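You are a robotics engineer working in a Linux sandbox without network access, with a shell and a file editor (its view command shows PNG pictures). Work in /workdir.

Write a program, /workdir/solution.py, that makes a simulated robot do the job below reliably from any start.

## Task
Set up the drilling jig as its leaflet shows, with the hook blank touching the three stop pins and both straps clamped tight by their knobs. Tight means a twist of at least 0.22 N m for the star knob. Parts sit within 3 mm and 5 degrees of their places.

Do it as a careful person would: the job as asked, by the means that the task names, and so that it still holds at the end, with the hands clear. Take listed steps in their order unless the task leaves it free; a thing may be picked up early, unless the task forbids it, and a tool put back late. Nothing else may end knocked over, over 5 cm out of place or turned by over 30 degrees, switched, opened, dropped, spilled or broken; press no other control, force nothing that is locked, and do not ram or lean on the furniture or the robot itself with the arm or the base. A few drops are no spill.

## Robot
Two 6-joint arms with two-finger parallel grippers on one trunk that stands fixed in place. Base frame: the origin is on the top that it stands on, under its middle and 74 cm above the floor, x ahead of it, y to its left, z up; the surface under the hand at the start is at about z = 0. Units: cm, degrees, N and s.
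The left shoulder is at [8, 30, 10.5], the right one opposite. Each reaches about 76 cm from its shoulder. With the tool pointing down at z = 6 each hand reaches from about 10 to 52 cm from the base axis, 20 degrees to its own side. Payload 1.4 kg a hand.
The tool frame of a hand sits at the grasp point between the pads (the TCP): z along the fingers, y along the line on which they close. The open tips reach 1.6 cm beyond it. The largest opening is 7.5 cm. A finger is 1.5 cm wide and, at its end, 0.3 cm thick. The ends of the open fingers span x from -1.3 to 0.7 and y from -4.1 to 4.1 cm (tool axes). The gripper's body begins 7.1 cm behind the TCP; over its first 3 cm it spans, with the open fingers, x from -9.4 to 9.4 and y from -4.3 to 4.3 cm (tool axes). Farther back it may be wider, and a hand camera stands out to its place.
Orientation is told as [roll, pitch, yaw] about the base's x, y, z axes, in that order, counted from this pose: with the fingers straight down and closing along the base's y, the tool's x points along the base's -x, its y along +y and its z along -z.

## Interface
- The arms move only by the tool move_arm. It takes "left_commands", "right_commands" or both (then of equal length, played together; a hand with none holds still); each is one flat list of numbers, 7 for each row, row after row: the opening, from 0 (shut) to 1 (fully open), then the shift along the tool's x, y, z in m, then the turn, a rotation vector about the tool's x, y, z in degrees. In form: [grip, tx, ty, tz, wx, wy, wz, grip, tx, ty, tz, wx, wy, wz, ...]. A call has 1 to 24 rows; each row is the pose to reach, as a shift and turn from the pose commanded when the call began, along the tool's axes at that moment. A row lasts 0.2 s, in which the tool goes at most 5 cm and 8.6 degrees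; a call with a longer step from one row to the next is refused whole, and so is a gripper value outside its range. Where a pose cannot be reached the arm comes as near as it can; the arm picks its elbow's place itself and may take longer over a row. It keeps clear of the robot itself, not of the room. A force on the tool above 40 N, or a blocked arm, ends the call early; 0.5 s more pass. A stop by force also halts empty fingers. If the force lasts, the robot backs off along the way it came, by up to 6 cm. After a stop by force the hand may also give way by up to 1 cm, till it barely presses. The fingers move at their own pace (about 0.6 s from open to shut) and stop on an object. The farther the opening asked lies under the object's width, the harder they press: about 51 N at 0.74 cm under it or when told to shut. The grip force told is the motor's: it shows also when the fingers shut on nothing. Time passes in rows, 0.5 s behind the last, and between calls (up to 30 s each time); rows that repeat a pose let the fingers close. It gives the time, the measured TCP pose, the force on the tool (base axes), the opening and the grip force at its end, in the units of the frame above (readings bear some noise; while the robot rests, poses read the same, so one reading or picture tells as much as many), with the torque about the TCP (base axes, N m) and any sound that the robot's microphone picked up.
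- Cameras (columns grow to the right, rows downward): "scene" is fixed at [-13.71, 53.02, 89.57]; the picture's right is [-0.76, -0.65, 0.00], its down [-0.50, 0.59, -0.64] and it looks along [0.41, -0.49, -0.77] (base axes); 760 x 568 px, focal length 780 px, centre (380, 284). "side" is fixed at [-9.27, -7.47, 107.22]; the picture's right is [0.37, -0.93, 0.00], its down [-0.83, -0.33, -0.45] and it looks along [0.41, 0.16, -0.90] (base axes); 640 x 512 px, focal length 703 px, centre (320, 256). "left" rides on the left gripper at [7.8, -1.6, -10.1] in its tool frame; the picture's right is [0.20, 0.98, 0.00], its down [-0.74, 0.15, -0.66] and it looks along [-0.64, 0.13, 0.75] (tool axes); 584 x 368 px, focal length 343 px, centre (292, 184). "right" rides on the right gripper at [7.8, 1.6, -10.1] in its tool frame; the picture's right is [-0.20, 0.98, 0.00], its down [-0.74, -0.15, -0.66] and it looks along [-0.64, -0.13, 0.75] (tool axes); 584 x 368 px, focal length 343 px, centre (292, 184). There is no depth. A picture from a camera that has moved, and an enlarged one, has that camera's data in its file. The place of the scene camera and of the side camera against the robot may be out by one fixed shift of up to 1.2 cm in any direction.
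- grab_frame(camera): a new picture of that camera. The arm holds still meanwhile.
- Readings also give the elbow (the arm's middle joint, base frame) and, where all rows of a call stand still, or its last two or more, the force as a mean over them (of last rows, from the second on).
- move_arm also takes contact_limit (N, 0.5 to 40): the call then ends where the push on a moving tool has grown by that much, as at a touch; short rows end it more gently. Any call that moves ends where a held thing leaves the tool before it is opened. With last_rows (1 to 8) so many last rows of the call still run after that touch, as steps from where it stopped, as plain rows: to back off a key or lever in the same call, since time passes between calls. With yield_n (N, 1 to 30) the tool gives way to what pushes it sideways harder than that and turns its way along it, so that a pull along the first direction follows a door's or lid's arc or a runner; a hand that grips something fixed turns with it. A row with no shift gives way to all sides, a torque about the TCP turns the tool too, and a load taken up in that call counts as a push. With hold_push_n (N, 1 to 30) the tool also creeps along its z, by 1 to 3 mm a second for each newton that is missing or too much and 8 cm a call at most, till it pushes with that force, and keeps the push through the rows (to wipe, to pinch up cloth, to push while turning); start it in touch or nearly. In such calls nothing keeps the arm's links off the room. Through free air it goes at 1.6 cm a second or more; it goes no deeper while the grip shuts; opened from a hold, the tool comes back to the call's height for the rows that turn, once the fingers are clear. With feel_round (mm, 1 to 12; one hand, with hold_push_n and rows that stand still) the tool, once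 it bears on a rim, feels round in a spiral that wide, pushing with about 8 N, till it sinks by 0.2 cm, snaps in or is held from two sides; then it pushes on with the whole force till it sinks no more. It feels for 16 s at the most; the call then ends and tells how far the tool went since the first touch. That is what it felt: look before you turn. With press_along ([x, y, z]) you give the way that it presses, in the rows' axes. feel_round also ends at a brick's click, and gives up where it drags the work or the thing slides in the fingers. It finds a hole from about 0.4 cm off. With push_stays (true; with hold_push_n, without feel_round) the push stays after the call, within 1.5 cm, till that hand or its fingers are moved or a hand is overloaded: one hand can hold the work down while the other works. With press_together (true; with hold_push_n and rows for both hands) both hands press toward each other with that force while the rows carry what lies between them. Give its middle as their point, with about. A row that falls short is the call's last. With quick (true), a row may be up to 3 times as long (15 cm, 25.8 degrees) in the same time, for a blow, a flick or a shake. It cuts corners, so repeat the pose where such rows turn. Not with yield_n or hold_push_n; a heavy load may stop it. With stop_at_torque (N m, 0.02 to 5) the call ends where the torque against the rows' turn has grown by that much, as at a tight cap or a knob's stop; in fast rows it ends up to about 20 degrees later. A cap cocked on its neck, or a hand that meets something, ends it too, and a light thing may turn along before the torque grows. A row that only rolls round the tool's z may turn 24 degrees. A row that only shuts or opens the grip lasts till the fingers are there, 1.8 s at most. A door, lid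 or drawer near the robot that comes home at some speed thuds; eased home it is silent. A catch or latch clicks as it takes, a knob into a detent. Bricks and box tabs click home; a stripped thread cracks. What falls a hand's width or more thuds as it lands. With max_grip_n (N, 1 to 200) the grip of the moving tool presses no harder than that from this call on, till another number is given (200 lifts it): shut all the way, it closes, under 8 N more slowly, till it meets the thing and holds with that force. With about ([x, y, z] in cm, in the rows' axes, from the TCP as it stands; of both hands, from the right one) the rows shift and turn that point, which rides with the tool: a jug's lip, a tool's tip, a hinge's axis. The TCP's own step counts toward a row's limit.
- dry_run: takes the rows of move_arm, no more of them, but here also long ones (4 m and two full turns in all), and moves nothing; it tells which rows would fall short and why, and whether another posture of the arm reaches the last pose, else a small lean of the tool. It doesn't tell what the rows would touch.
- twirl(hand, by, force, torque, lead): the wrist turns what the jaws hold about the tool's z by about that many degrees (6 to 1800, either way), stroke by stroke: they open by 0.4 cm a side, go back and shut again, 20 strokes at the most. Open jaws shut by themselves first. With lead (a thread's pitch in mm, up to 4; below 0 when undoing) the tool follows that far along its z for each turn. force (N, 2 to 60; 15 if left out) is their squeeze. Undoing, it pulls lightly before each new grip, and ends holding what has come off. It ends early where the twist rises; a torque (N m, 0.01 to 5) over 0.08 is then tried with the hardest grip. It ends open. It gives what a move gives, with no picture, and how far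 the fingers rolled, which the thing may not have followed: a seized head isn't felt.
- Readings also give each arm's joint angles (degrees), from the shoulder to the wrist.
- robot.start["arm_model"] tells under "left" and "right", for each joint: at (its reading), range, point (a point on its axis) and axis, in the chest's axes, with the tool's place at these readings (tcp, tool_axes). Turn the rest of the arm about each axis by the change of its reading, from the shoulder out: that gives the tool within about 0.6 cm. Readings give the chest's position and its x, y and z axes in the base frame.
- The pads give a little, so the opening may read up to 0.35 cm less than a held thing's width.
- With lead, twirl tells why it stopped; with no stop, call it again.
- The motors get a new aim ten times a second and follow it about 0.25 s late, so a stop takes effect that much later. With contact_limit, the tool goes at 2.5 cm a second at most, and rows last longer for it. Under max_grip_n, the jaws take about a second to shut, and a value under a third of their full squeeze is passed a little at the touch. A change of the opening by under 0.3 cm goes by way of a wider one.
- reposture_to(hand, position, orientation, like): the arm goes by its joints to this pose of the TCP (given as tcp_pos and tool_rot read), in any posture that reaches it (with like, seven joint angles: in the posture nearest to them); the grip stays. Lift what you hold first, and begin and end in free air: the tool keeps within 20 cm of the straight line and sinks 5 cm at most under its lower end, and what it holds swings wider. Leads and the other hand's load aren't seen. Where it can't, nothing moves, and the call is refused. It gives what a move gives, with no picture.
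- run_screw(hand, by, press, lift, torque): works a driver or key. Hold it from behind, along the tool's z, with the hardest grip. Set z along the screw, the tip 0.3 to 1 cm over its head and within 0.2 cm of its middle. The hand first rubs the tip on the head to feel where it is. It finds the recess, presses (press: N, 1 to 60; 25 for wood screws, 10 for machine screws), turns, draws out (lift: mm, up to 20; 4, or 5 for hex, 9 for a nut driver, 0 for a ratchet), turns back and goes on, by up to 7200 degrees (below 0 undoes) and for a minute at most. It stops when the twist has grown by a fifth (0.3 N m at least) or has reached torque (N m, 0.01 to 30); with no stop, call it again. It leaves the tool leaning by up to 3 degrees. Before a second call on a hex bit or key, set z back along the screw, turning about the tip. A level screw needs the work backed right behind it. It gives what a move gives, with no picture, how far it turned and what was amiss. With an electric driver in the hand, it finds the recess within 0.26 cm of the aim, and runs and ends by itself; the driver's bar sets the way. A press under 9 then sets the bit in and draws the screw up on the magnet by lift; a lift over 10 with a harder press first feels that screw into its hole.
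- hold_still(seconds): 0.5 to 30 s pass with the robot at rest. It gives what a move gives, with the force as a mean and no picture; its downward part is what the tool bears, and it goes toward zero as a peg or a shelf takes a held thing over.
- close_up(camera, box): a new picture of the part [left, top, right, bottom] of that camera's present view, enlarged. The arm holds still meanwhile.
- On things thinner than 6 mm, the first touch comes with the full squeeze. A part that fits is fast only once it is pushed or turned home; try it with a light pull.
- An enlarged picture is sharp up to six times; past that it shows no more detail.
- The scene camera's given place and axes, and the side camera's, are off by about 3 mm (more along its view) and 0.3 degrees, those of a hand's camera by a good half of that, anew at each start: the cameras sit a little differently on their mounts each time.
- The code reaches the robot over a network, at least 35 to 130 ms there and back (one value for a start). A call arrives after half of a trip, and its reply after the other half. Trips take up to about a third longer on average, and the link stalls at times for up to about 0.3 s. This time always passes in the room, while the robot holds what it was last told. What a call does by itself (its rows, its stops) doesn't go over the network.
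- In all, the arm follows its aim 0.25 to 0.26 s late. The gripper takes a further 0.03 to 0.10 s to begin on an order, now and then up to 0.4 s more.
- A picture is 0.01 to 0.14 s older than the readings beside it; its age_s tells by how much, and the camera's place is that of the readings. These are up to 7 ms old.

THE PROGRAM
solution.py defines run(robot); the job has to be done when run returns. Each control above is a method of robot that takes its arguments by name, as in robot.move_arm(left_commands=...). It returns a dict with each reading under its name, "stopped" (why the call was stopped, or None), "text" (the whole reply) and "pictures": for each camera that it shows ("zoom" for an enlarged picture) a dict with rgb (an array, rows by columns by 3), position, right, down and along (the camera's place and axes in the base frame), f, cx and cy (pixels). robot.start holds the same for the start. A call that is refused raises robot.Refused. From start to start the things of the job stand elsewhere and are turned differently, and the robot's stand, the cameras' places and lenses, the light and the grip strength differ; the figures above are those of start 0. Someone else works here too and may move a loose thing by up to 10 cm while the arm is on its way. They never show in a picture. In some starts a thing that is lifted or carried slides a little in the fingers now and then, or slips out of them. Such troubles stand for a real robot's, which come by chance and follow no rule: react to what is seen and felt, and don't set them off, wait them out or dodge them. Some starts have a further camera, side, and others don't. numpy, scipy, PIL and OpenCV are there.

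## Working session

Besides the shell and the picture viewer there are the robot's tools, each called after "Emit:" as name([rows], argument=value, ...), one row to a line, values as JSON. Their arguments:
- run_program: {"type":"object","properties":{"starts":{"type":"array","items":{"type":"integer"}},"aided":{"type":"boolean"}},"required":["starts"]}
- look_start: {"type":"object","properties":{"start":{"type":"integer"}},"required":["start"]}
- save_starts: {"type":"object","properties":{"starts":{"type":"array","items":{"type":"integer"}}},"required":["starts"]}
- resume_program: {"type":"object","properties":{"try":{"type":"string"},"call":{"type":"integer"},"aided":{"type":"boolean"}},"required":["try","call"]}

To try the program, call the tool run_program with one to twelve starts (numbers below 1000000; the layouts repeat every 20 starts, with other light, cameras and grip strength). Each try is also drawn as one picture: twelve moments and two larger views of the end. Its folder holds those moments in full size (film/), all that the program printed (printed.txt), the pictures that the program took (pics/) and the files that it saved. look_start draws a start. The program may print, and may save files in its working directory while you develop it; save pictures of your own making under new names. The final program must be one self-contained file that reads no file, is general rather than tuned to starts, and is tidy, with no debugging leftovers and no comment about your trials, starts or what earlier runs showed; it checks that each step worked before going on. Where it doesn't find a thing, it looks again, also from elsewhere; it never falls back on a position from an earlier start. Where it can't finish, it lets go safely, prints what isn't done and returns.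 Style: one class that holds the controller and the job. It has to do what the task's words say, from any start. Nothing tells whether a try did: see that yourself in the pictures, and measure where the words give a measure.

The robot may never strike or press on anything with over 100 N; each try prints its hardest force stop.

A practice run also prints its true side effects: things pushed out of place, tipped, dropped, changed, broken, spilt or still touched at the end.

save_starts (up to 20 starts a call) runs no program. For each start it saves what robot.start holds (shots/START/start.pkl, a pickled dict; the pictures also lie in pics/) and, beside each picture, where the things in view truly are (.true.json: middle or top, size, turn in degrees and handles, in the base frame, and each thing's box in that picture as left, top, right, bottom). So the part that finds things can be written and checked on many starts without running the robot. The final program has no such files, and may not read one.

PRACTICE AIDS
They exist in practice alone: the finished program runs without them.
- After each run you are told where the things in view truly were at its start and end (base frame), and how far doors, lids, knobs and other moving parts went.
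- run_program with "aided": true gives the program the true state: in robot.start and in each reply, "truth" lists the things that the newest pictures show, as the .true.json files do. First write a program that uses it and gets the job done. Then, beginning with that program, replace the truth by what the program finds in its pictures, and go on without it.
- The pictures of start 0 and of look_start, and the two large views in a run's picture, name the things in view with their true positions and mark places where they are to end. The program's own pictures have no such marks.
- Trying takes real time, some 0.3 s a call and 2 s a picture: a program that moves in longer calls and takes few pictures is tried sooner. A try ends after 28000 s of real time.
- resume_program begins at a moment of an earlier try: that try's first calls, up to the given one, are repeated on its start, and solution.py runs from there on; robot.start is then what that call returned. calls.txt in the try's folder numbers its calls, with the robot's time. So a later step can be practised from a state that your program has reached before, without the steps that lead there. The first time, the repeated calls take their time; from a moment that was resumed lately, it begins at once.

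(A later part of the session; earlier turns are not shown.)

```bash
cd /workdir && cat src/b_see.py
```

```text
# ---------------------------------------------------------------- pictures

def view_of(picture):
    """A picture made ready for edge fitting; its frame is the camera's (x right, y down, z along)."""
    rgb = np.asarray(picture["rgb"])[..., :3].astype(np.float32)
    level = np.log(rgb + 0.25 * rgb.mean())
    grey = level.mean(axis=2, keepdims=True)
    tones = np.concatenate([grey, 1.2 * (level - grey)], axis=2)
    axes = np.array([picture[name] for name in ("right", "down", "along")], float).T
    return Record(rgb=rgb, tones=cv2.GaussianBlur(tones, (0, 0), 0.7), f=picture["f"],
                  centre=np.array([picture["cx"], picture["cy"]]) - 0.5, size=np.array(rgb.shape[1::-1]),
                  frame=pose(picture["position"], Rotation.from_matrix(axes).as_matrix()),
                  blinds=[], maps={}, mask=1.0, known=None)


def project(view, points, frame=None):
    frame = view.frame if frame is None else frame
    local = (points - frame[:3, 3]) @ frame[:3, :3]
    return view.centre + view.f * local[..., :2] / np.maximum(local[..., 2:], 0.5)


def in_picture(view, pixels, border=3):
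    return ((pixels > border) & (pixels < view.size - 1 - border)).all(axis=-1)


def sampled(image, pixels):
    grid = pixels.reshape(len(pixels), -1, 2).astype(np.float32)
    values = cv2.remap(image, grid[..., 0], grid[..., 1], cv2.INTER_LINEAR, borderMode=cv2.BORDER_REPLICATE)
    return values.reshape(pixels.shape[:-1] + image.shape[2:])


def in_sight(view, points, things, whole=False):
    """Which points the picture shows, given the things and (unless whole) its border and the robot's own parts."""
    seen = (whole | in_picture(view, project(view, points))) & ((points - view.frame[:3, 3]) @ view.frame[:3, 2] > 2)
    for shape, frame, margin in view.blinds * (not whole) + [(thing.shape, thing.frame, -0.02) for thing in things]:
        index = np.flatnonzero(seen)
        if len(index):
            seen[index] = ~hidden_by(shape, frame, view.frame[:3, 3], points[index], margin)
    return seen


def visible_edges(view, targets, things, whole=False):
    """The edge samples of the targets that the view shows, thinned to one in about three pixels."""
    rows = []
    for number, thing in enumerate(targets):
        points, steps, painted, weights = edges_of(thing.shape, carry(inverse(thing.frame), view.frame[:3, 3]))
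        rows.append((points, carry(thing.frame, points), steps @ thing.frame[:3, :3].T, painted, weights,
                     np.full(len(points), number)))
    local, points, steps, painted, weights, owner = (np.concatenate(column) for column in zip(*rows))
    along = project(view, points + steps / 2) - project(view, points - steps / 2)
    length = np.linalg.norm(along, axis=1) + 1e-9
    keep = np.diff(np.floor(np.cumsum(np.minimum(length, 3)) / 3 + 1e-6), prepend=0) > 0
    keep[keep] = in_sight(view, points[keep], things, whole)
    along = along[keep] / length[keep, None]
    return Record(local=local[keep], points=points[keep], steps=steps[keep], owner=owner[keep],
                  painted=painted[keep], weights=weights[keep] * np.clip(length[keep] / 4, 0.75, 1.5),
                  pixels=project(view, points[keep]), along=along, normals=along[:, ::-1] * (-1, 1))


def mark_known(view, things):
    """Notes in the view the edges that these things account for, so that no other thing can claim them."""
    edges = visible_edges(view, things, things)
    view.known, view.maps = np.zeros((*view.size[::-1], 2), np.float32), {}
    ends = np.round(project(view, edges.points[:, None] + edges.steps[:, None] * [[-0.7], [0.7]])).astype(int)
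    for (a, b), normal in zip(ends.tolist(), edges.normals.tolist()):
        cv2.line(view.known, a, b, normal, 2)


def edge_candidates(view, edges, reach):
    """Offsets (pixels) and strengths (0 to 1) of the edges found across each sample."""
    offsets = np.arange(-reach - 2, reach + 3)
    line = edges.pixels[:, None] + offsets[None, :, None] * edges.normals[:, None]
    profile = sum(sampled(view.tones, line + shift * edges.along[:, None]) for shift in (-1.5, 0, 1.5)) / 3
    step = np.linalg.norm(profile[:, 2:] - profile[:, :-2], axis=2) / 2
    red = profile[..., 0] + profile[..., 1]
    padded = np.pad(red, ((0, 0), (1, 1)), mode="edge")
    groove = np.maximum(np.minimum(padded[:, :-4], padded[:, 4:]) - red[:, 1:-1], 0) / 1.5
    response = np.where(edges.painted[:, None], groove, step)
    left, middle, right = response[:, :-2], response[:, 1:-1], response[:, 2:]
    peak = (middle >= left) & (middle > right)
    shift = np.where(peak, 0.5 * (left - right) / np.minimum(left - 2 * middle + right, -1e-9), 0)
    strengths = peak * middle ** 2 / (middle ** 2 + 0.035 ** 2)
    if view.known is not None:
        strengths *= 1 - 0.8 * (sampled(view.known, line[:, 2:-2]) * edges.normals[:, None]).sum(axis=2) ** 8
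    return offsets[2:-2] + shift, strengths


def spread(shift, turn_by):
    """The information matrix of a pose known to within these shifts and turns."""
    return np.diag(1 / np.r_[np.broadcast_to(shift, 3), np.broadcast_to(turn_by, 3)].astype(float) ** 2)


def share_of(found, weights, normals):
    """How much of the edges was found; the few that run across count as much as the many that run along."""
    found, sought = (np.linalg.det((normals.T * part) @ normals + (0.02 * part.sum() + 1e-6) * np.eye(2))
                     for part in (found, weights))
    return np.sqrt(found / sought) if weights.sum() else 0.0


def fit(view, targets, things, priors, camera=None, widths=(5, 2.5, 1.2, 0.8)):
    """Moves the camera and the targets till the models' edges lie on the picture's.

    priors maps a target's number to (frame, information); camera is (pivot frame, frame it is
    expected at, information). Returns the support found for each target and the poses' covariance.
    """
    free = list(priors)
    size = 6 * (len(free) + 1)
    pivot = camera[0] if camera else view.frame
    for width in widths:
        edges = visible_edges(view, targets, things)
        if not len(edges.points):
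            return Record(share=np.zeros(len(targets)), amount=np.zeros(len(targets)), total=0.0,
                          pivot=pivot, covariance=np.eye(size) * 9, cost=0.0)
        offsets, strengths = edge_candidates(view, edges, int(2.5 * width + 1.5))
        local = (edges.points - view.frame[:3, 3]) @ view.frame[:3, :3]
        slope = np.c_[edges.normals, -(edges.normals * local[:, :2]).sum(axis=1) / local[:, 2]]
        slope = (slope * view.f / local[:, 2:]) @ view.frame[:3, :3].T

        def leverage(origin):
            return np.c_[slope, np.radians(np.cross(edges.points - origin, slope))]

        jacobian, information, pull = np.zeros((len(slope), size)), np.zeros((size, size)), np.zeros(size)
        information[:6, :6] = camera[2] if camera else spread(1e-4, 1e-4)
        if camera:
            jacobian[:, :6], pull[:6] = -leverage(pivot[:3, 3]), step_between(pivot, camera[1])
        for slot, number in enumerate(free, 1):
            span = slice(6 * slot, 6 * slot + 6)
            jacobian[:, span] = leverage(targets[number].frame[:3, 3]) * (edges.owner == number)[:, None]
            information[span, span] = priors[number][1]
            pull[span] = step_between(targets[number].frame, priors[number][0])
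        change = np.zeros(size)
        for _ in range(8):
            miss = offsets - (jacobian @ change)[:, None]
            belief = strengths ** 2 * np.exp(-0.5 * (miss / width) ** 2)
            total = belief.sum(axis=1)
            aim = (belief * offsets).sum(axis=1) / (total + 1e-9)
            weight = edges.weights * total / (total + 0.15) / (2 * max(width, 1.0) ** 2)
            normal = jacobian.T @ (jacobian * weight[:, None]) + information
            change = np.linalg.solve(normal, jacobian.T @ (weight * aim) + information @ pull)
        if camera:
            shift = nudged(pivot, change[:6]) @ inverse(pivot)
            pivot, view.frame = shift @ pivot, shift @ view.frame
            view.blinds = [(shape, shift @ frame, margin) for shape, frame, margin in view.blinds]
        for slot, number in enumerate(free, 1):
            targets[number].frame = nudged(targets[number].frame, change[6 * slot:6 * slot + 6])
    miss = offsets - (jacobian @ change)[:, None]
    found = (strengths * np.exp(-0.5 * (miss / 1.0) ** 2)).max(axis=1) * edges.weights
    amount = np.bincount(edges.owner, edges.weights, len(targets))
    share = [share_of(found[own], edges.weights[own], edges.normals[own]) / target.shape.clarity
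             for number, target in enumerate(targets) for own in [edges.owner == number]]
    return Record(share=share, amount=amount,
                  total=found.sum() / edges.weights.sum(), pivot=pivot, covariance=np.linalg.inv(normal),
                  cost=float((change - pull) @ information @ (change - pull)))


def direction_maps(view, blur):
    """For eight directions, how clearly an edge of that direction passes near each pixel."""
    if blur not in view.maps:
        across, down = (cv2.Sobel(view.tones, cv2.CV_32F, *order, ksize=3) / 8 for order in ((1, 0), (0, 1)))
        xx, yy, xy = ((a * b).sum(axis=2) for a, b in ((across, across), (down, down), (across, down)))
        angle = 0.5 * np.arctan2(2 * xy, xx - yy)
        clear = view.mask * (xx + yy) / (xx + yy + 0.035 ** 2)
        if view.known is not None:
            clear *= 1 - (view.known[..., 0] * np.cos(angle) + view.known[..., 1] * np.sin(angle)) ** 8
        maps = []
        for normal in np.arange(8) * np.pi / 8:
            agree = np.cos(angle - normal) ** 2
            maps.append(cv2.GaussianBlur(clear * (agree ** 4 - 0.27), (0, 0), blur))
        view.maps[blur] = np.pad(np.array(maps, np.float32), ((0, 0), (1, 1), (1, 1)))
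    return view.maps[blur]


def edge_scores(view, edges, pixels, blur, chosen=slice(None)):
    """How well the chosen samples match the picture's edges at each row of pixels."""
    maps, weights = direction_maps(view, blur), edges.weights[chosen]
    bins = np.round(np.arctan2(edges.normals[chosen, 1], edges.normals[chosen, 0]) / (np.pi / 8)).astype(int) % 8
    places = np.clip((pixels + 1.5).astype(int), 0, view.size + 1)
    return maps[bins[None], places[..., 1], places[..., 0]] @ weights / weights.sum()


def grid_of(reach, spacing):
    marks = np.arange(-int(reach / spacing), int(reach / spacing) + 1) * spacing
    return np.stack(np.meshgrid(marks, marks), axis=-1).reshape(-1, 2)


def camera_guesses(view, things, reach):
    """The likeliest frames of a camera whose picture may be shifted by up to reach pixels."""
    edges, shifts, guesses = visible_edges(view, things, things), grid_of(reach, 3), []
    if len(edges.points) < 20:
        return []
    for roll in np.arange(-(reach // 20), reach // 20 + 1) * 2.0:
        for depth in (-0.8, 0, 0.8) if reach > 30 else (0,):
            frame = view.frame @ pose(Z * depth, turn(Z * roll))
            scores = edge_scores(view, edges, project(view, edges.points, frame) + shifts[:, None], 2.5)
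            right, down = shifts[scores.argmax()]
            guesses.append((scores.max(), frame @ pose(matrix=turn(np.degrees([down, -right, 0]) / view.f))))
    return [frame for _, frame in sorted(guesses, key=lambda guess: -guess[0])[:3]]


def scale_at(view, point):
    """Pixels to the centimetre near a point."""
    return view.f / np.linalg.norm(point - view.frame[:3, 3])


def place_scores(view, things, shifts, blur, count, whole=True):
    """How well the picture shows the things under each shift, judged by about count samples of their edges."""
    edges = visible_edges(view, things, things, whole)
    if len(edges.points) < 6:
        return np.zeros(len(shifts))
    chosen = np.unique(np.linspace(0, len(edges.points) - 1, count).astype(int))
    return edge_scores(view, edges, project(view, edges.points[chosen] + shifts[:, None]), blur, chosen)


def peaks_of(scores, places, apart, count):
    """The numbers of the best scores whose places lie apart."""
    found, scores = [], scores.copy()
    while len(found) < count and len(scores) and scores.max() > 0:
        found.append(scores.argmax())
        scores[np.linalg.norm(places - places[found[-1]], axis=1) < apart] = 0
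    return found


def fit_alone(view, shape, frame, others, prior, widths=(3, 1.5, 0.8)):
    """Fits one shape, starting from frame, with the camera and the other things held still."""
    model = Record(shape=shape, frame=frame)
    result = fit(view, [model], others + [model], {0: prior}, None, widths)
    return Record(frame=model.frame, support=result.share[0], amount=result.amount[0])


def fit_near(view, shape, frames, shifts, others, information):
    """The best fit of a shape that lies as one of the frames does, under one of the shifts."""
    blur, starts = max(1.0, round(0.06 * scale_at(view, frames[0][:3, 3]), 1)), [(0.0, frames[0])]
    for frame in frames:
        scores = place_scores(view, [Record(shape=shape, frame=frame)], shifts, blur, 150, whole=False)
        starts += [(scores[index], pose(shifts[index]) @ frame) for index in peaks_of(scores, shifts, 0.35, 3)]
    starts = [frame for _, frame in sorted(starts, key=lambda start: -start[0])[:5]]
    return max((fit_alone(view, shape, frame, others, (frame, information)) for frame in starts), key=lambda found: found.support)


def points_at(view, pixels, height):
    """Where the pixels' rays meet a level plane."""
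    rays = np.c_[(pixels - view.centre) / view.f, np.ones(len(pixels))] @ view.frame[:3, :3].T
    return view.frame[:3, 3] + rays * (height - view.frame[2, 3]) / np.minimum(rays[:, 2:], -0.05)
```

```bash
cd /workdir && cat src/c_arm.py src/d_job.py
```

```text
# ---------------------------------------------------------------- arms
# A posture is (swing, shoulder, elbow, wrist pitch, wrist yaw, roll), counted alike for both arms.

ARM_FOOT = {"left": np.array([6.0, 30.0, 10.5]), "right": np.array([6.0, -30.0, 10.5])}
UPPER_ARM, FOREARM, ELBOW_BEND = 26.4, np.hypot(24.5, 6.0), np.degrees(np.arctan2(6.0, 24.5))
WRIST_DROP, TOOL_ASIDE, TOOL_LENGTH = 7.4, 4.4, 16.63
JOINT_LOW, JOINT_HIGH = np.array([-120, -60, 28, -88, -45, -118.0]), np.array([120, 110, 165, 88, 45, 118.0])
FINGERS_DOWN = np.diag([-1.0, 1.0, -1.0])


def cross(a, b):
    return np.array([a[1] * b[2] - a[2] * b[1], a[2] * b[0] - a[0] * b[2], a[0] * b[1] - a[1] * b[0]])


def posture_for(hand, tool):
    """The posture that puts the tool at this pose; out of reach, it breaks a joint's limit."""
    ahead, along = tool[:3, 0], tool[:3, 2]
    wrist = tool[:3, 3] - TOOL_ASIDE * ahead - TOOL_LENGTH * along - ARM_FOOT[hand]
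    swing = np.arctan2(wrist[1], wrist[0])
    out, side = np.array([np.cos(swing), np.sin(swing), 0]), np.array([-np.sin(swing), np.cos(swing), 0])
    hinge = unit(cross(along, side))
    knuckle = wrist - WRIST_DROP * cross(side, hinge)
    radius, height = knuckle @ out - 2.0, knuckle[2]
    span = np.clip(np.hypot(radius, height), 2, UPPER_ARM + FOREARM - 1e-6)
    shoulder = np.arctan2(radius, height) - np.arccos((UPPER_ARM ** 2 + span ** 2 - FOREARM ** 2) / (2 * UPPER_ARM * span))
    elbow = np.pi - np.arccos((UPPER_ARM ** 2 + FOREARM ** 2 - span ** 2) / (2 * UPPER_ARM * FOREARM)) + np.radians(ELBOW_BEND)
    pitch = np.pi + np.arctan2(-hinge[2], hinge @ out) - shoulder - elbow
    roll = np.arctan2(-ahead @ cross(along, hinge), -ahead @ hinge)
    return np.degrees([swing, shoulder, elbow, pitch, np.arcsin(along @ side), roll])


def linkage(hand, posture):
    """The tool's pose, and a point on each joint's axis with that axis, in this posture."""
    swing, shoulder, elbow, pitch, yaw, roll = np.radians(posture)
    out, side = np.array([np.cos(swing), np.sin(swing), 0]), np.array([-np.sin(swing), np.cos(swing), 0])
    slope, dip = shoulder + elbow - np.radians(ELBOW_BEND), shoulder + elbow + pitch - np.pi
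    points = [ARM_FOOT[hand], ARM_FOOT[hand] + 2.0 * out]
    points.append(points[1] + UPPER_ARM * (out * np.sin(shoulder) + Z * np.cos(shoulder)))
    points.append(points[2] + FOREARM * (out * np.sin(slope) + Z * np.cos(slope)))
    hinge = out * np.cos(dip) - Z * np.sin(dip)
    drop = cross(side, hinge)
    wrist = points[3] + WRIST_DROP * drop
    along = drop * np.cos(yaw) + side * np.sin(yaw)
    ahead = -hinge * np.cos(roll) - cross(along, hinge) * np.sin(roll)
    tool = pose(wrist + TOOL_ASIDE * ahead + TOOL_LENGTH * along, np.array([ahead, cross(along, ahead), along]).T)
    return Record(tool=tool, points=np.array(points + [wrist, wrist]), axes=np.array([Z, side, side, side, hinge, along]))


def way_length(hand, start, end):
    """How long the way between two postures is; a turn of 1.9 degrees counts as a centimetre."""
    step, turns = step_between(linkage(hand, start).tool, linkage(hand, end).tool), np.abs(end - start)
    return max(np.linalg.norm(step[:3]), max(np.linalg.norm(step[3:]), turns[5]) / 1.9, turns @ (0.6, 0.3, 0.2, 0.1, 0.1, 0.1))


def slack_of(posture):
    """How many degrees the posture keeps from the nearest joint limit."""
    return min((posture - JOINT_LOW).min(), (JOINT_HIGH - posture).min())


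def tool_pose(yaw, lean=0.0):
    """The tool's turn with the fingers down, leaning away from the camera's side."""
    return pose(matrix=turn(Z * yaw) @ turn(-Y * lean) @ FINGERS_DOWN)


def camera_mount(side):
    axes = np.array([(-side * 0.203, 0.979, 0), (-0.7389, -side * 0.153, -0.656), (-0.6425, -side * 0.133, 0.7546)])
    return pose((7.78, side * 1.6, -10.11), Rotation.from_matrix(axes.T).as_matrix())


# What the readings may be out by: joint zeros, the foot's place and tilt, the tool's place and turn,
# the sag of shoulder and elbow, and last the play in each joint.
ERROR_SIZES = np.array([2.5] * 6 + [1.2, 1.2, 0.8, 0.4, 0.4] + [0.4] * 6 + [1.0] * 2 + [0.15] * 6)


def error_effects(chain):
    """The tool's shift and turn for one unit of each error, as columns."""
    place, axes = chain.tool[:3, 3], chain.tool[:3, :3].T
    joints = np.c_[np.radians(np.cross(chain.axes, place - chain.points)), chain.axes]
    tilts = np.c_[np.radians(np.cross([X, Y], place - chain.points[0])), [X, Y]]
    levers = np.cross(chain.points[4] - chain.points[1:3], -Z) @ chain.axes[1] / 30
    still = np.zeros((3, 3))
    return np.vstack([joints, np.c_[np.eye(3), still], tilts, np.c_[axes, still], np.c_[still, axes],
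                      joints[1:3] * levers[:, None], joints]).T


def friction_of(posture):
    """About how far each joint rests behind its aim."""
    return np.array([0.15, 0.12 + 0.0075 * abs(posture[1]), 0.26, 0.22, 0.27, 0.21])


def sag_of(chain, mass, point):
    """About how far each joint gives way to a mass (kg) at a point."""
    torques = (np.cross(point - chain.points, -0.0981 * mass * Z) * chain.axes).sum(axis=1)
    return torques * (0.45, 0.45, 0.45, 1.5, 2.3, 2.3)


def arm_balls(chain):
    """Middles and radii of balls that hold the arm, from its foot to the gripper's body."""
    foot, shoulder, elbow, knuckle, wrist = chain.points[:5]
    hinge, along = chain.axes[4:]
    crook = elbow + 5 * cross(unit(knuckle - elbow), chain.axes[2])
    links = [(foot - 8 * Z, shoulder, 3, 5.0), (shoulder, elbow, 7, 4.2), (elbow, crook, 2, 6.0), (crook, knuckle, 7, 4.6),
             (wrist + 4.5 * hinge, wrist + 7.2 * hinge, 2, 4.0), (wrist, wrist + 5.5 * along, 3, 3.6)]
    return (np.vstack([np.linspace(a, b, count) for a, b, count, _ in links]),
            np.concatenate([np.full(count, radius) for _, _, count, radius in links]))


def obstacles_of(things):
    """The things' solids, made ready for many questions about distance."""
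    planes, boxes = [], []
    for thing in things:
        for solid, corners in zip(thing.shape.solids, thing.shape.corners):
            normals, corners = solid[:, :3] @ thing.frame[:3, :3].T, carry(thing.frame, corners)
            planes.append(np.c_[normals, solid[:, 3] - normals @ thing.frame[:3, 3]])
            boxes.append((corners.min(axis=0), corners.max(axis=0)))
    return Record(planes=planes, low=np.array(boxes)[:, 0], high=np.array(boxes)[:, 1])


def gap_to(obstacles, points, radii=0.0, limit=3.0):
    """About the least distance between the obstacles and balls at these points, up to limit."""
    reach = limit + np.max(radii)
    near = ((obstacles.low < points.max(axis=0) + reach) & (obstacles.high > points.min(axis=0) - reach)).all(axis=1)
    for index in np.flatnonzero(near):
        planes = obstacles.planes[index]
        limit = min(limit, ((planes[:, :3] @ points.T + planes[:, 3:]).max(axis=0) - radii).min())
    return limit


# ---------------------------------------------------------------- the job

# How each part is held: its mass, its width between the pads, how high the fingertips stay over its underside,
# the hand's yaws on it and offsets along it, the turn after which it looks the same, how far it is
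# lifted straight, and how deep it goes into (or over) what takes it. A push is planned like a grasp.
GRIPS = {kind: Record(mass=mass, width=width, tip=tip, yaws=yaws, offsets=offsets, period=period, rise=rise, depth=depth)
         for kind, mass, width, tip, yaws, offsets, period, rise, depth in [
             ("pin", 0.03, 1.0, 2.55, [0], [0], 15, 1.7, 1.15),
             ("blank", 0.11, 5.5, 0.45, [90], [0, 0.8, -1], 180, 0.3, 3.0),
             ("template", 0.1, 5.8, 0.04, [90, -90], [0, 1.5, -1.5], 360, 0.5, 1.42),
             ("small bush", 0.03, 1.76, 0.8, [0], [0], 15, 0.3, 0.58),
             ("large bush", 0.05, 2.26, 0.8, [0], [0], 15, 0.3, 0.58),
             ("block", 0.5, 5.08, 0.8, [0], [0, 1], 180, 0.3, 0.73),
             ("strap", 0.2, 2.2, 0.1, [0], [0, 1.2, 2.4], 180, 0.5, 2.2),
             ("knob", 0.02, 3.8, 0.25, [0], [0], 60, 1.8, 0.4),
             ("push", 0.0, -1.4, 0.5, [0], [0], 180, 2.0, 0.0)]}
# The ways a part can lie on level ground: its pose there, the height of its top and the turn after which it looks the same.
LIES = {kind: [Record(frame=pose(place, turn(Y * tilt)), height=height, period=period) for place, tilt, height, period in ways]
        for kind, ways in {
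            "pin": [((0, 0, 0), 0, 4.5, 1), ((-2.25, 0, 0.5), 90, 1.0, 180)],
            "blank": [((0, 0, 0), 0, 1.87, 180)],
            "template": [((0, 0, 0), 0, 0.56, 360)],
            "small bush": [((0, 0, 0), 0, 1.9, 1), ((-1.2, 0, 0.88), 90, 1.76, 360), ((0, 0, 1.9), 180, 1.9, 1)],
            "large bush": [((0, 0, 0), 0, 1.9, 1), ((-1.2, 0, 1.13), 90, 2.26, 360), ((0, 0, 1.9), 180, 1.9, 1)],
            "block": [((0, 0, 0), 0, 2.51, 180)],
            "strap": [((0, 0, 0), 0, 1.0, 180)],
            "knob": [((0, 0, 0), 0, 2.4, 60), ((0, 0, 2.4), 180, 2.4, 60)]}.items()}
PINCH, FINGERTIP = np.array([-0.1, 0.0, 0.9]), np.array([(0.59, 0, 1.56), (-0.71, 0, 1.56)])
FULL_OPENING, STROKE_OPENING = 7.5, 6.2
# The wrist's reading (N m) at which a knob counts as tight; it leaves room for the joint's own friction.
KNOB_TWIST = 0.65
STEPS = ("stop pins in their holes", "blank against the pins", "template over the front pins", "bushes in the template",
         "heel blocks on their pegs", "straps over the studs", "knobs tight")
# A small detour before each peck makes every joint take up its play on the same side.
DETOUR = np.array([0.45, 0.0, 0.0, 0.3, -0.5, 0.5])


class Trouble(Exception):
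    """A step did not go as planned."""


class JigJob:
    """Controls both arms and sets up the jig. Places are told in the base frame, anchored on the plate."""

    def __init__(self, robot):
        self.robot, self.shapes = robot, {"board": board_shape(), "plate": plate_shape(), **part_shapes()}
        self.skins = {kind: np.vstack([skin_of(corners, 0.7) for corners in self.shapes[kind].corners]) for kind in LIES}
        self.fingers = {side: finger_shape(side) for side in (-1, 1)}
        self.finger_skins = {side: np.vstack([skin_of(corners, spacing) for corners, spacing
                                              in zip(shape.corners, (0.45, 0.8, 1.8, 1.8))])
                             for side, shape in self.fingers.items()}
        self.arms = [self.new_arm("left", -1), self.new_arm("right", 1)]
        self.things, self.fixtures, self.missing, self.ruled_out = [], [], [], []
        self.room_cameras = [camera for camera in ("scene", "side") if camera in robot.start["pictures"]]
        self.note(robot.start)
        for arm in self.arms:
            arm.aim, arm.opening = arm.posture, min(arm.width, FULL_OPENING)
            self.doubt_aim(arm)

    @staticmethod
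    def new_arm(hand, side):
        """An arm's state: error is what its readings are out by, traits scale its friction and its sag."""
        palm = palm_shape(side)
        return Record(hand=hand, side=side, mount=camera_mount(side), palm=palm, posture=None, held=None, parked=False,
                      palm_skin=np.vstack([skin_of(corners, 1.5) for corners in palm.corners]),
                      error=np.zeros(len(ERROR_SIZES)), doubt=np.diag(ERROR_SIZES ** 2),
                      traits=np.ones(12), lag_doubt=np.diag([0.0] * 6 + [0.25 ** 2] * 6 + [0.4 ** 2] * 6))

    def other(self, arm):
        return self.arms[arm is self.arms[0]]

    # ------------------------------------------------------------ where the hands are

    def note(self, reply):
        """Takes in the readings of a reply."""
        for arm in self.arms:
            turned = Rotation.from_euler("xyz", reply[arm.hand + "_tool_rot"], degrees=True).as_matrix()
            posture = posture_for(arm.hand, pose(reply[arm.hand + "_tcp_pos"], turned @ FINGERS_DOWN))
            if arm.posture is not None:
                self.forget_play(arm, np.exp(-np.abs(posture - arm.posture) / 3))
            arm.posture, arm.width = posture, reply[arm.hand + "_grip_width"]
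            arm.force, arm.torque = (np.array(reply[f"{arm.hand}_wrist_{name}"]) for name in ("force", "torque"))

    @staticmethod
    def forget_play(arm, kept):
        kept = np.r_[np.ones(len(ERROR_SIZES) - 6), np.broadcast_to(kept, 6)]
        arm.error = arm.error * kept
        arm.doubt = arm.doubt * np.outer(kept, kept) + np.diag((1 - kept ** 2) * ERROR_SIZES ** 2)

    @staticmethod
    def tool(arm, posture=None):
        """Where the tool truly is, in the present posture or another."""
        chain = linkage(arm.hand, arm.posture if posture is None else posture)
        return nudged(chain.tool, error_effects(chain) @ arm.error)

    def posture_at(self, arm, tool, rounds=2):
        """The posture that truly puts the tool there."""
        reading, posture = tool, posture_for(arm.hand, tool)
        for _ in range(rounds):
            reading = nudged(reading, step_between(self.tool(arm, posture), tool))
            posture = posture_for(arm.hand, reading)
        return posture

    def posture_near(self, arm, tool):
        """Like posture_at, but the tool leans outward as far as its reach calls for."""
        side = unit(cross(Z, tool[:3, 3] - ARM_FOOT[arm.hand]))
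        for lean in range(50):
            posture = self.posture_at(arm, nudged(tool, np.r_[0, 0, 0, -lean * side]))
            if slack_of(posture) > 0.7:
                return posture
        raise Trouble("a pose is out of reach")

    # ------------------------------------------------------------ how the soft joints follow their aim

    @staticmethod
    def lag_effects(arm, posture, ways):
        """How far the aim has to lead joints that last moved these ways, for one unit of each trait."""
        sag = np.zeros(6)
        if arm.held:
            chain = linkage(arm.hand, posture)
            sag = sag_of(chain, GRIPS[arm.held.kind].mass, (chain.tool @ arm.held.hold)[:3, 3])
        return np.c_[np.diag(friction_of(posture) * ways), np.diag(-sag)]

    @staticmethod
    def doubt_aim(arm, share=1.0):
        """Allows for the commanded pose not being where it is thought to be, as after a stop."""
        carrier = step_carrier(-linkage(arm.hand, arm.posture).tool[:3, 3])
        arm.lag_doubt[:6, :6] += share ** 2 * carrier @ np.linalg.inv(spread(0.4, 0.6)) @ carrier.T

    def learn_lag(self, arm, ways, runs):
        """Learns the commanded pose and the traits from where the joints came to rest in free air."""
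        chain = linkage(arm.hand, arm.posture)
        to_joints = np.linalg.inv(error_effects(chain)[:, :6])
        effects = np.c_[-to_joints @ step_carrier(chain.tool[:3, 3]), self.lag_effects(arm, arm.posture, ways)]
        miss = arm.aim - arm.posture - effects[:, 6:] @ arm.traits
        noise = to_joints @ np.linalg.inv(spread(0.07, 0.1)) @ to_joints.T
        noise += np.diag(0.09 ** 2 + (runs < 0.3) * friction_of(arm.posture) ** 2)
        surprise = miss @ np.linalg.solve(effects @ arm.lag_doubt @ effects.T + noise, miss)
        self.doubt_aim(arm, 1.0 if surprise > 30 else 0.04)
        gain = arm.lag_doubt @ effects.T @ np.linalg.inv(effects @ arm.lag_doubt @ effects.T + noise)
        change = gain @ miss
        arm.aim, arm.traits = arm.aim - effects[:, :6] @ change[:6], np.clip(arm.traits + change[6:], 0.2, 2.5)
        arm.lag_doubt = arm.lag_doubt - gain @ effects @ arm.lag_doubt

    # ------------------------------------------------------------ moving

    def send(self, arm, aims, opening=None, **options):
        """Plays the aims as rows. Returns why the last call was stopped, or None."""
        arm.opening = arm.opening if opening is None else float(np.clip(opening, 0, FULL_OPENING))
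        arm.parked, limit = False, 3 if options.get("quick") else 1
        aims = [row for a, b in zip([arm.aim] + aims, aims)
                for row in np.linspace(a, b, int(way_length(arm.hand, a, b) / (4.3 * limit)) + 2)[1:]]
        for first in range(0, len(aims), 24):
            back, rows, spin = inverse(linkage(arm.hand, arm.aim).tool), [], np.zeros(3)
            for aim in aims[first:first + 24]:
                step = back @ linkage(arm.hand, aim).tool
                last, spin = spin, turn_vector(step)
                spin = spin - 360 * unit(spin) if np.linalg.norm(spin - last) > 180 else spin
                rows += [arm.opening / FULL_OPENING, *step[:3, 3] / 100, *spin]
            reply = self.robot.move_arm(**{arm.hand + "_commands": [float(value) for value in rows]}, **options)
            self.note(reply)
            arm.aim = arm.posture if reply["stopped"] else aim
            if arm.held and arm.width < GRIPS[arm.held.kind].width - 0.6:
                part, arm.held.frame, arm.held = arm.held, self.held_frame(arm), None
                self.doubt_aim(arm)
                self.lose(part, "has slipped out of the fingers")
            if reply["stopped"]:
                self.doubt_aim(arm)
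                break
        return reply["stopped"]

    @staticmethod
    def rows_along(arm, knots, pace):
        """Postures through the knots, at most pace cm apart, eased at both ends."""
        knots = np.array(knots)
        marks = np.cumsum([0] + [way_length(arm.hand, a, b) + 1e-6 for a, b in zip(knots[:-1], knots[1:])])
        count = int(marks[-1] / pace * 1.3) + 1
        share = np.arange(1, count + 1) / count
        share -= 0.3 * np.sin(2 * np.pi * share) / (2 * np.pi)
        return list(np.array([np.interp(share * marks[-1], marks, column) for column in knots.T]).T)

    def follow(self, arm, legs, opening=None, pace=3.0, wait=0, free=True, **options):
        """Moves along legs of knots, after wait rows for the fingers; the aim leads by friction and sag."""
        aims, last, resting, ways, runs = [arm.aim] * wait, arm.posture, arm.posture, np.zeros(6), np.zeros(6)
        for knots, pace in zip(legs, np.broadcast_to(pace, len(legs))):
            for last in self.rows_along(arm, [last] + list(knots), pace):
                step = np.where(np.abs(last - resting) > 0.05, last - resting, 0)
                runs = runs * (step * ways >= 0) + np.abs(step)
                ways, resting = np.where(step, np.sign(step), ways), resting + step
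                aims.append(np.clip(last + self.lag_effects(arm, last, ways) @ arm.traits, JOINT_LOW, JOINT_HIGH))
        stopped = self.send(arm, aims, opening, **options)
        if free and not stopped:
            self.learn_lag(arm, ways, runs)
        return stopped

    def line(self, arm, start, end):
        """Knots on the straight way between two poses of the tool."""
        step = step_between(start, end)
        count = int(np.linalg.norm(step[:3]) / 1.5) + 1
        return [self.posture_near(arm, nudged(start, step * (index + 1) / count)) for index in range(count)]

    def shift(self, arm, *tools, pace=1.2, **options):
        """Moves the tool straight through poses near by."""
        starts = (self.tool(arm), *tools)
        return self.follow(arm, [self.line(arm, a, b) for a, b in zip(starts, tools)], pace=pace, **options)

    def relax(self, arm):
        """Takes the aim back to where the arm is, so that it stops pushing."""
        self.send(arm, [arm.posture])

    def settle(self, arm, tool, across, height):
        """Corrects the tool's pose till it rests this near to the one asked."""
        for _ in range(3):
            miss = step_between(self.tool(arm), tool)
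            if np.linalg.norm(miss[:2]) > across or abs(miss[2]) > height or np.linalg.norm(miss[3:]) > 1.2:
                self.shift(arm, tool, pace=0.4)

    def obstacles(self, *spared):
        held = [arm.held for arm in self.arms]
        return obstacles_of([thing for thing in self.fixtures + self.things
                             if not any(thing is other for other in (*spared, *held))])

    def hand_points(self, arm, opening, load=None):
        """Points all over the hand and its load, in the tool's frame."""
        points = [arm.palm_skin] + [skin + Y * side * opening / 2 for side, skin in self.finger_skins.items()]
        return np.vstack(points + ([carry(load.hold, self.skins[load.kind])] if load else []))

    def gap(self, arm, posture, points, obstacles):
        """The least distance of the hand and the arm from everything else in this posture."""
        chain = linkage(arm.hand, posture)
        tool = nudged(chain.tool, error_effects(chain) @ arm.error)
        balls, radii = arm_balls(chain)
        balls, points = balls + tool[:3, 3] - chain.tool[:3, 3], carry(tool, points)
        others, sizes = arm_balls(linkage(self.other(arm).hand, self.other(arm).rest))
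        others, sizes = np.vstack([others, balls[:10]]), np.r_[sizes + 2, radii[:10]]
        to_hand = np.linalg.norm(points[::5, None] - others, axis=2) - sizes
        to_arm = np.linalg.norm(balls[10:, None] - others[:-10], axis=2) - sizes[:-10] - radii[10:, None]
        return min(gap_to(obstacles, points), gap_to(obstacles, balls[6:], radii[6:] + 0.5), to_hand.min(), to_arm.min())

    def travel(self, arm, goal, opening=None):
        """Takes the tool up, across and down to a pose, by the lowest way that is clear."""
        start, obstacles = self.tool(arm), self.obstacles()
        points = self.hand_points(arm, max(arm.width, opening or 0), arm.held)
        far = np.linalg.norm(goal[:2, 3] - start[:2, 3]) > 4
        best, lowest = Record(gap=-9), 4.4 + start[2, 3] - carry(start, points)[:, 2].min() if far else 0
        for height in [lowest] + [height for height in (6, 8, 10, 12, 14, 16, 19) if height > lowest + 0.5]:
            tops = [lifted(end, max(0, height - end[2, 3])) for end in (start, goal)]
            try:
                up, down = self.line(arm, start, tops[0]), self.line(arm, tops[1], goal)
                over = self.posture_near(arm, tops[1])
            except Trouble:
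                continue
            drawn_in = [np.r_[end[0], arm.rest[1:5], end[5]] for end in (up[-1], over)]
            for across in ([over], drawn_in + [over]):
                way = up[-1:] + self.rows_along(arm, up[-1:] + across, 1.8)
                gap = min(self.gap(arm, posture, points, obstacles) for posture in way)
                gap -= 0.5 * (len(across) > 1 and height < 12)
                if gap > best.gap + 0.1:
                    best = Record(gap=gap, legs=[up, across, down])
                if best.gap > 1.3:
                    break
            if best.gap > 1.3:
                break
        if best.gap < 0.3:
            raise Trouble("there is no clear way for the arm")
        stopped = self.follow(arm, best.legs, opening, (3.0, 3.4, 2.4))
        if stopped:
            raise Trouble(f"the arm was stopped on its way: {stopped}")

    def approach(self, arm, goal, opening=None):
        """Travels to the pose, or to above it where the hand's place is too unsure for so close a way. Returns the rise."""
        self.park(self.other(arm))
        obstacles, points = self.obstacles(), self.hand_points(arm, opening or arm.width, arm.held)
        effects = error_effects(linkage(arm.hand, self.posture_near(arm, goal)))[:3]
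        margin = min(0.4 + 2.5 * np.sqrt(np.linalg.eigvalsh(effects @ arm.doubt @ effects.T)[-1]), 2.9)
        rise = next((rise for rise in (0, 1.5, 3, 4.5)
                     if self.gap(arm, self.posture_near(arm, lifted(goal, rise)), points, obstacles) > margin), 6)
        self.travel(arm, lifted(goal, rise), opening)
        return rise

    def park(self, arm):
        if not arm.parked:
            self.travel(arm, self.tool(arm, arm.rest))
            arm.parked = True

    @staticmethod
    def folded(arm, swing):
        return np.r_[swing, posture_for(arm.hand, lifted(pose(ARM_FOOT[arm.hand] + 22 * X), 4) @ tool_pose(0))[1:]]

    def choose_rests(self):
        """Gives each arm a drawn-in posture, swung as far out of the way as the room allows."""
        obstacles = self.obstacles()
        for arm in self.arms:
            for swing in range(60, -1, -5):
                arm.rest = self.folded(arm, -arm.side * swing)
                balls, radii = arm_balls(linkage(arm.hand, arm.rest))
                if gap_to(obstacles, balls[6:], radii[6:], 6) >= 5:
                    break

    # ------------------------------------------------------------ seeing with the hands

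    def hand_view(self, arm):
        view = view_of(self.robot.grab_frame(camera=arm.hand)["pictures"][arm.hand])
        view.camera = arm.hand
        self.place_view(arm, view, self.tool(arm))
        return view

    def hand_solids(self, arm):
        """The gripper's body and its fingers, with their frames in the tool's."""
        return [(Record(solids=arm.palm.solids[:1]), np.eye(4))] + [(shape, pose(Y * side * arm.width / 2))
                                                                    for side, shape in self.fingers.items()]

    def place_view(self, arm, view, tool, margin=0.1):
        view.tool, view.frame, view.known = tool, tool @ arm.mount, None
        view.blinds = [(shape, tool @ frame, margin) for shape, frame in self.hand_solids(arm)]

    def calibrate_camera(self, arm):
        """Finds how the hand's camera sits on its mount from the open fingers in its picture."""
        view = self.hand_view(arm)
        view.frame, view.blinds = arm.mount, []
        fingers = [Record(shape=shape, frame=pose(Y * side * arm.width / 2)) for side, shape in self.fingers.items()]
        result = fit(view, fingers, [], {}, (arm.mount, arm.mount, spread(0.13, 0.2)), (6, 4, 2.5, 1.5, 1, 0.8))
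        if result.total > 0.5:
            arm.mount = view.frame

    def look(self, arm, loose=(), view=None):
        """Fits a picture of the hand's camera to the known things, and learns where the hand truly is.

        loose lists (thing, information) for things whose poses are fitted along. Each thing is left
        with the support it found. Returns the view, whose tool is the hand's true pose.
        """
        view = view or self.hand_view(arm)
        expected, effects = self.tool(arm), error_effects(linkage(arm.hand, arm.posture))
        doubt = effects @ arm.doubt @ effects.T + np.linalg.inv(spread(0.02, 0.08))
        things = [thing for thing in self.things if thing is not arm.held]
        frames = [thing.frame for thing in things]
        priors = {0: (self.plate.frame, spread((0.06, 0.06, 0.01), (0.01, 0.01, 0.15)))}
        priors.update({number: (thing.frame, information) for number, thing in enumerate(things)
                       for other, information in loose if thing is other})

        def begin_at(tool):
            self.place_view(arm, view, tool)
            if arm.held:
                view.blinds.append((arm.held.shape, tool @ arm.held.hold, 0.12))
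            for thing, frame in zip(things, frames):
                thing.frame = frame

        def attempt(tool, widths):
            begin_at(tool)
            result = fit(view, things, things, priors, (tool, expected, np.linalg.inv(doubt)), widths)
            result.frames, result.merit = [thing.frame for thing in things], result.total - result.cost / 300
            return result

        unsure = np.sqrt(np.trace(doubt[3:, 3:])) > 1.0
        results = [attempt(expected, (4, 2, 1.2, 0.8))]
        if unsure or results[0].merit < 0.7:
            begin_at(expected)
            results += [attempt(frame @ inverse(arm.mount), (6, 3, 1.5, 0.8))
                        for frame in camera_guesses(view, things, 60 if unsure else 21)]
        result = max(results, key=lambda result: result.merit)
        view.sure = result.merit > (0.3 if result.amount.sum() > 25 else 0.6)
        for number, thing in enumerate(things):
            thing.frame = result.frames[number] if view.sure else frames[number]
            thing.support, thing.shown = result.share[number] * view.sure, result.amount[number]
        if view.sure:
            gain = arm.doubt @ effects.T @ np.linalg.inv(doubt)
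            arm.error = arm.error + gain @ step_between(expected, result.pivot)
            arm.doubt = arm.doubt - gain @ (doubt - result.covariance[:6, :6]) @ gain.T
        self.place_view(arm, view, result.pivot if view.sure else expected)
        view.result, view.maps = result, {}
        return view
```

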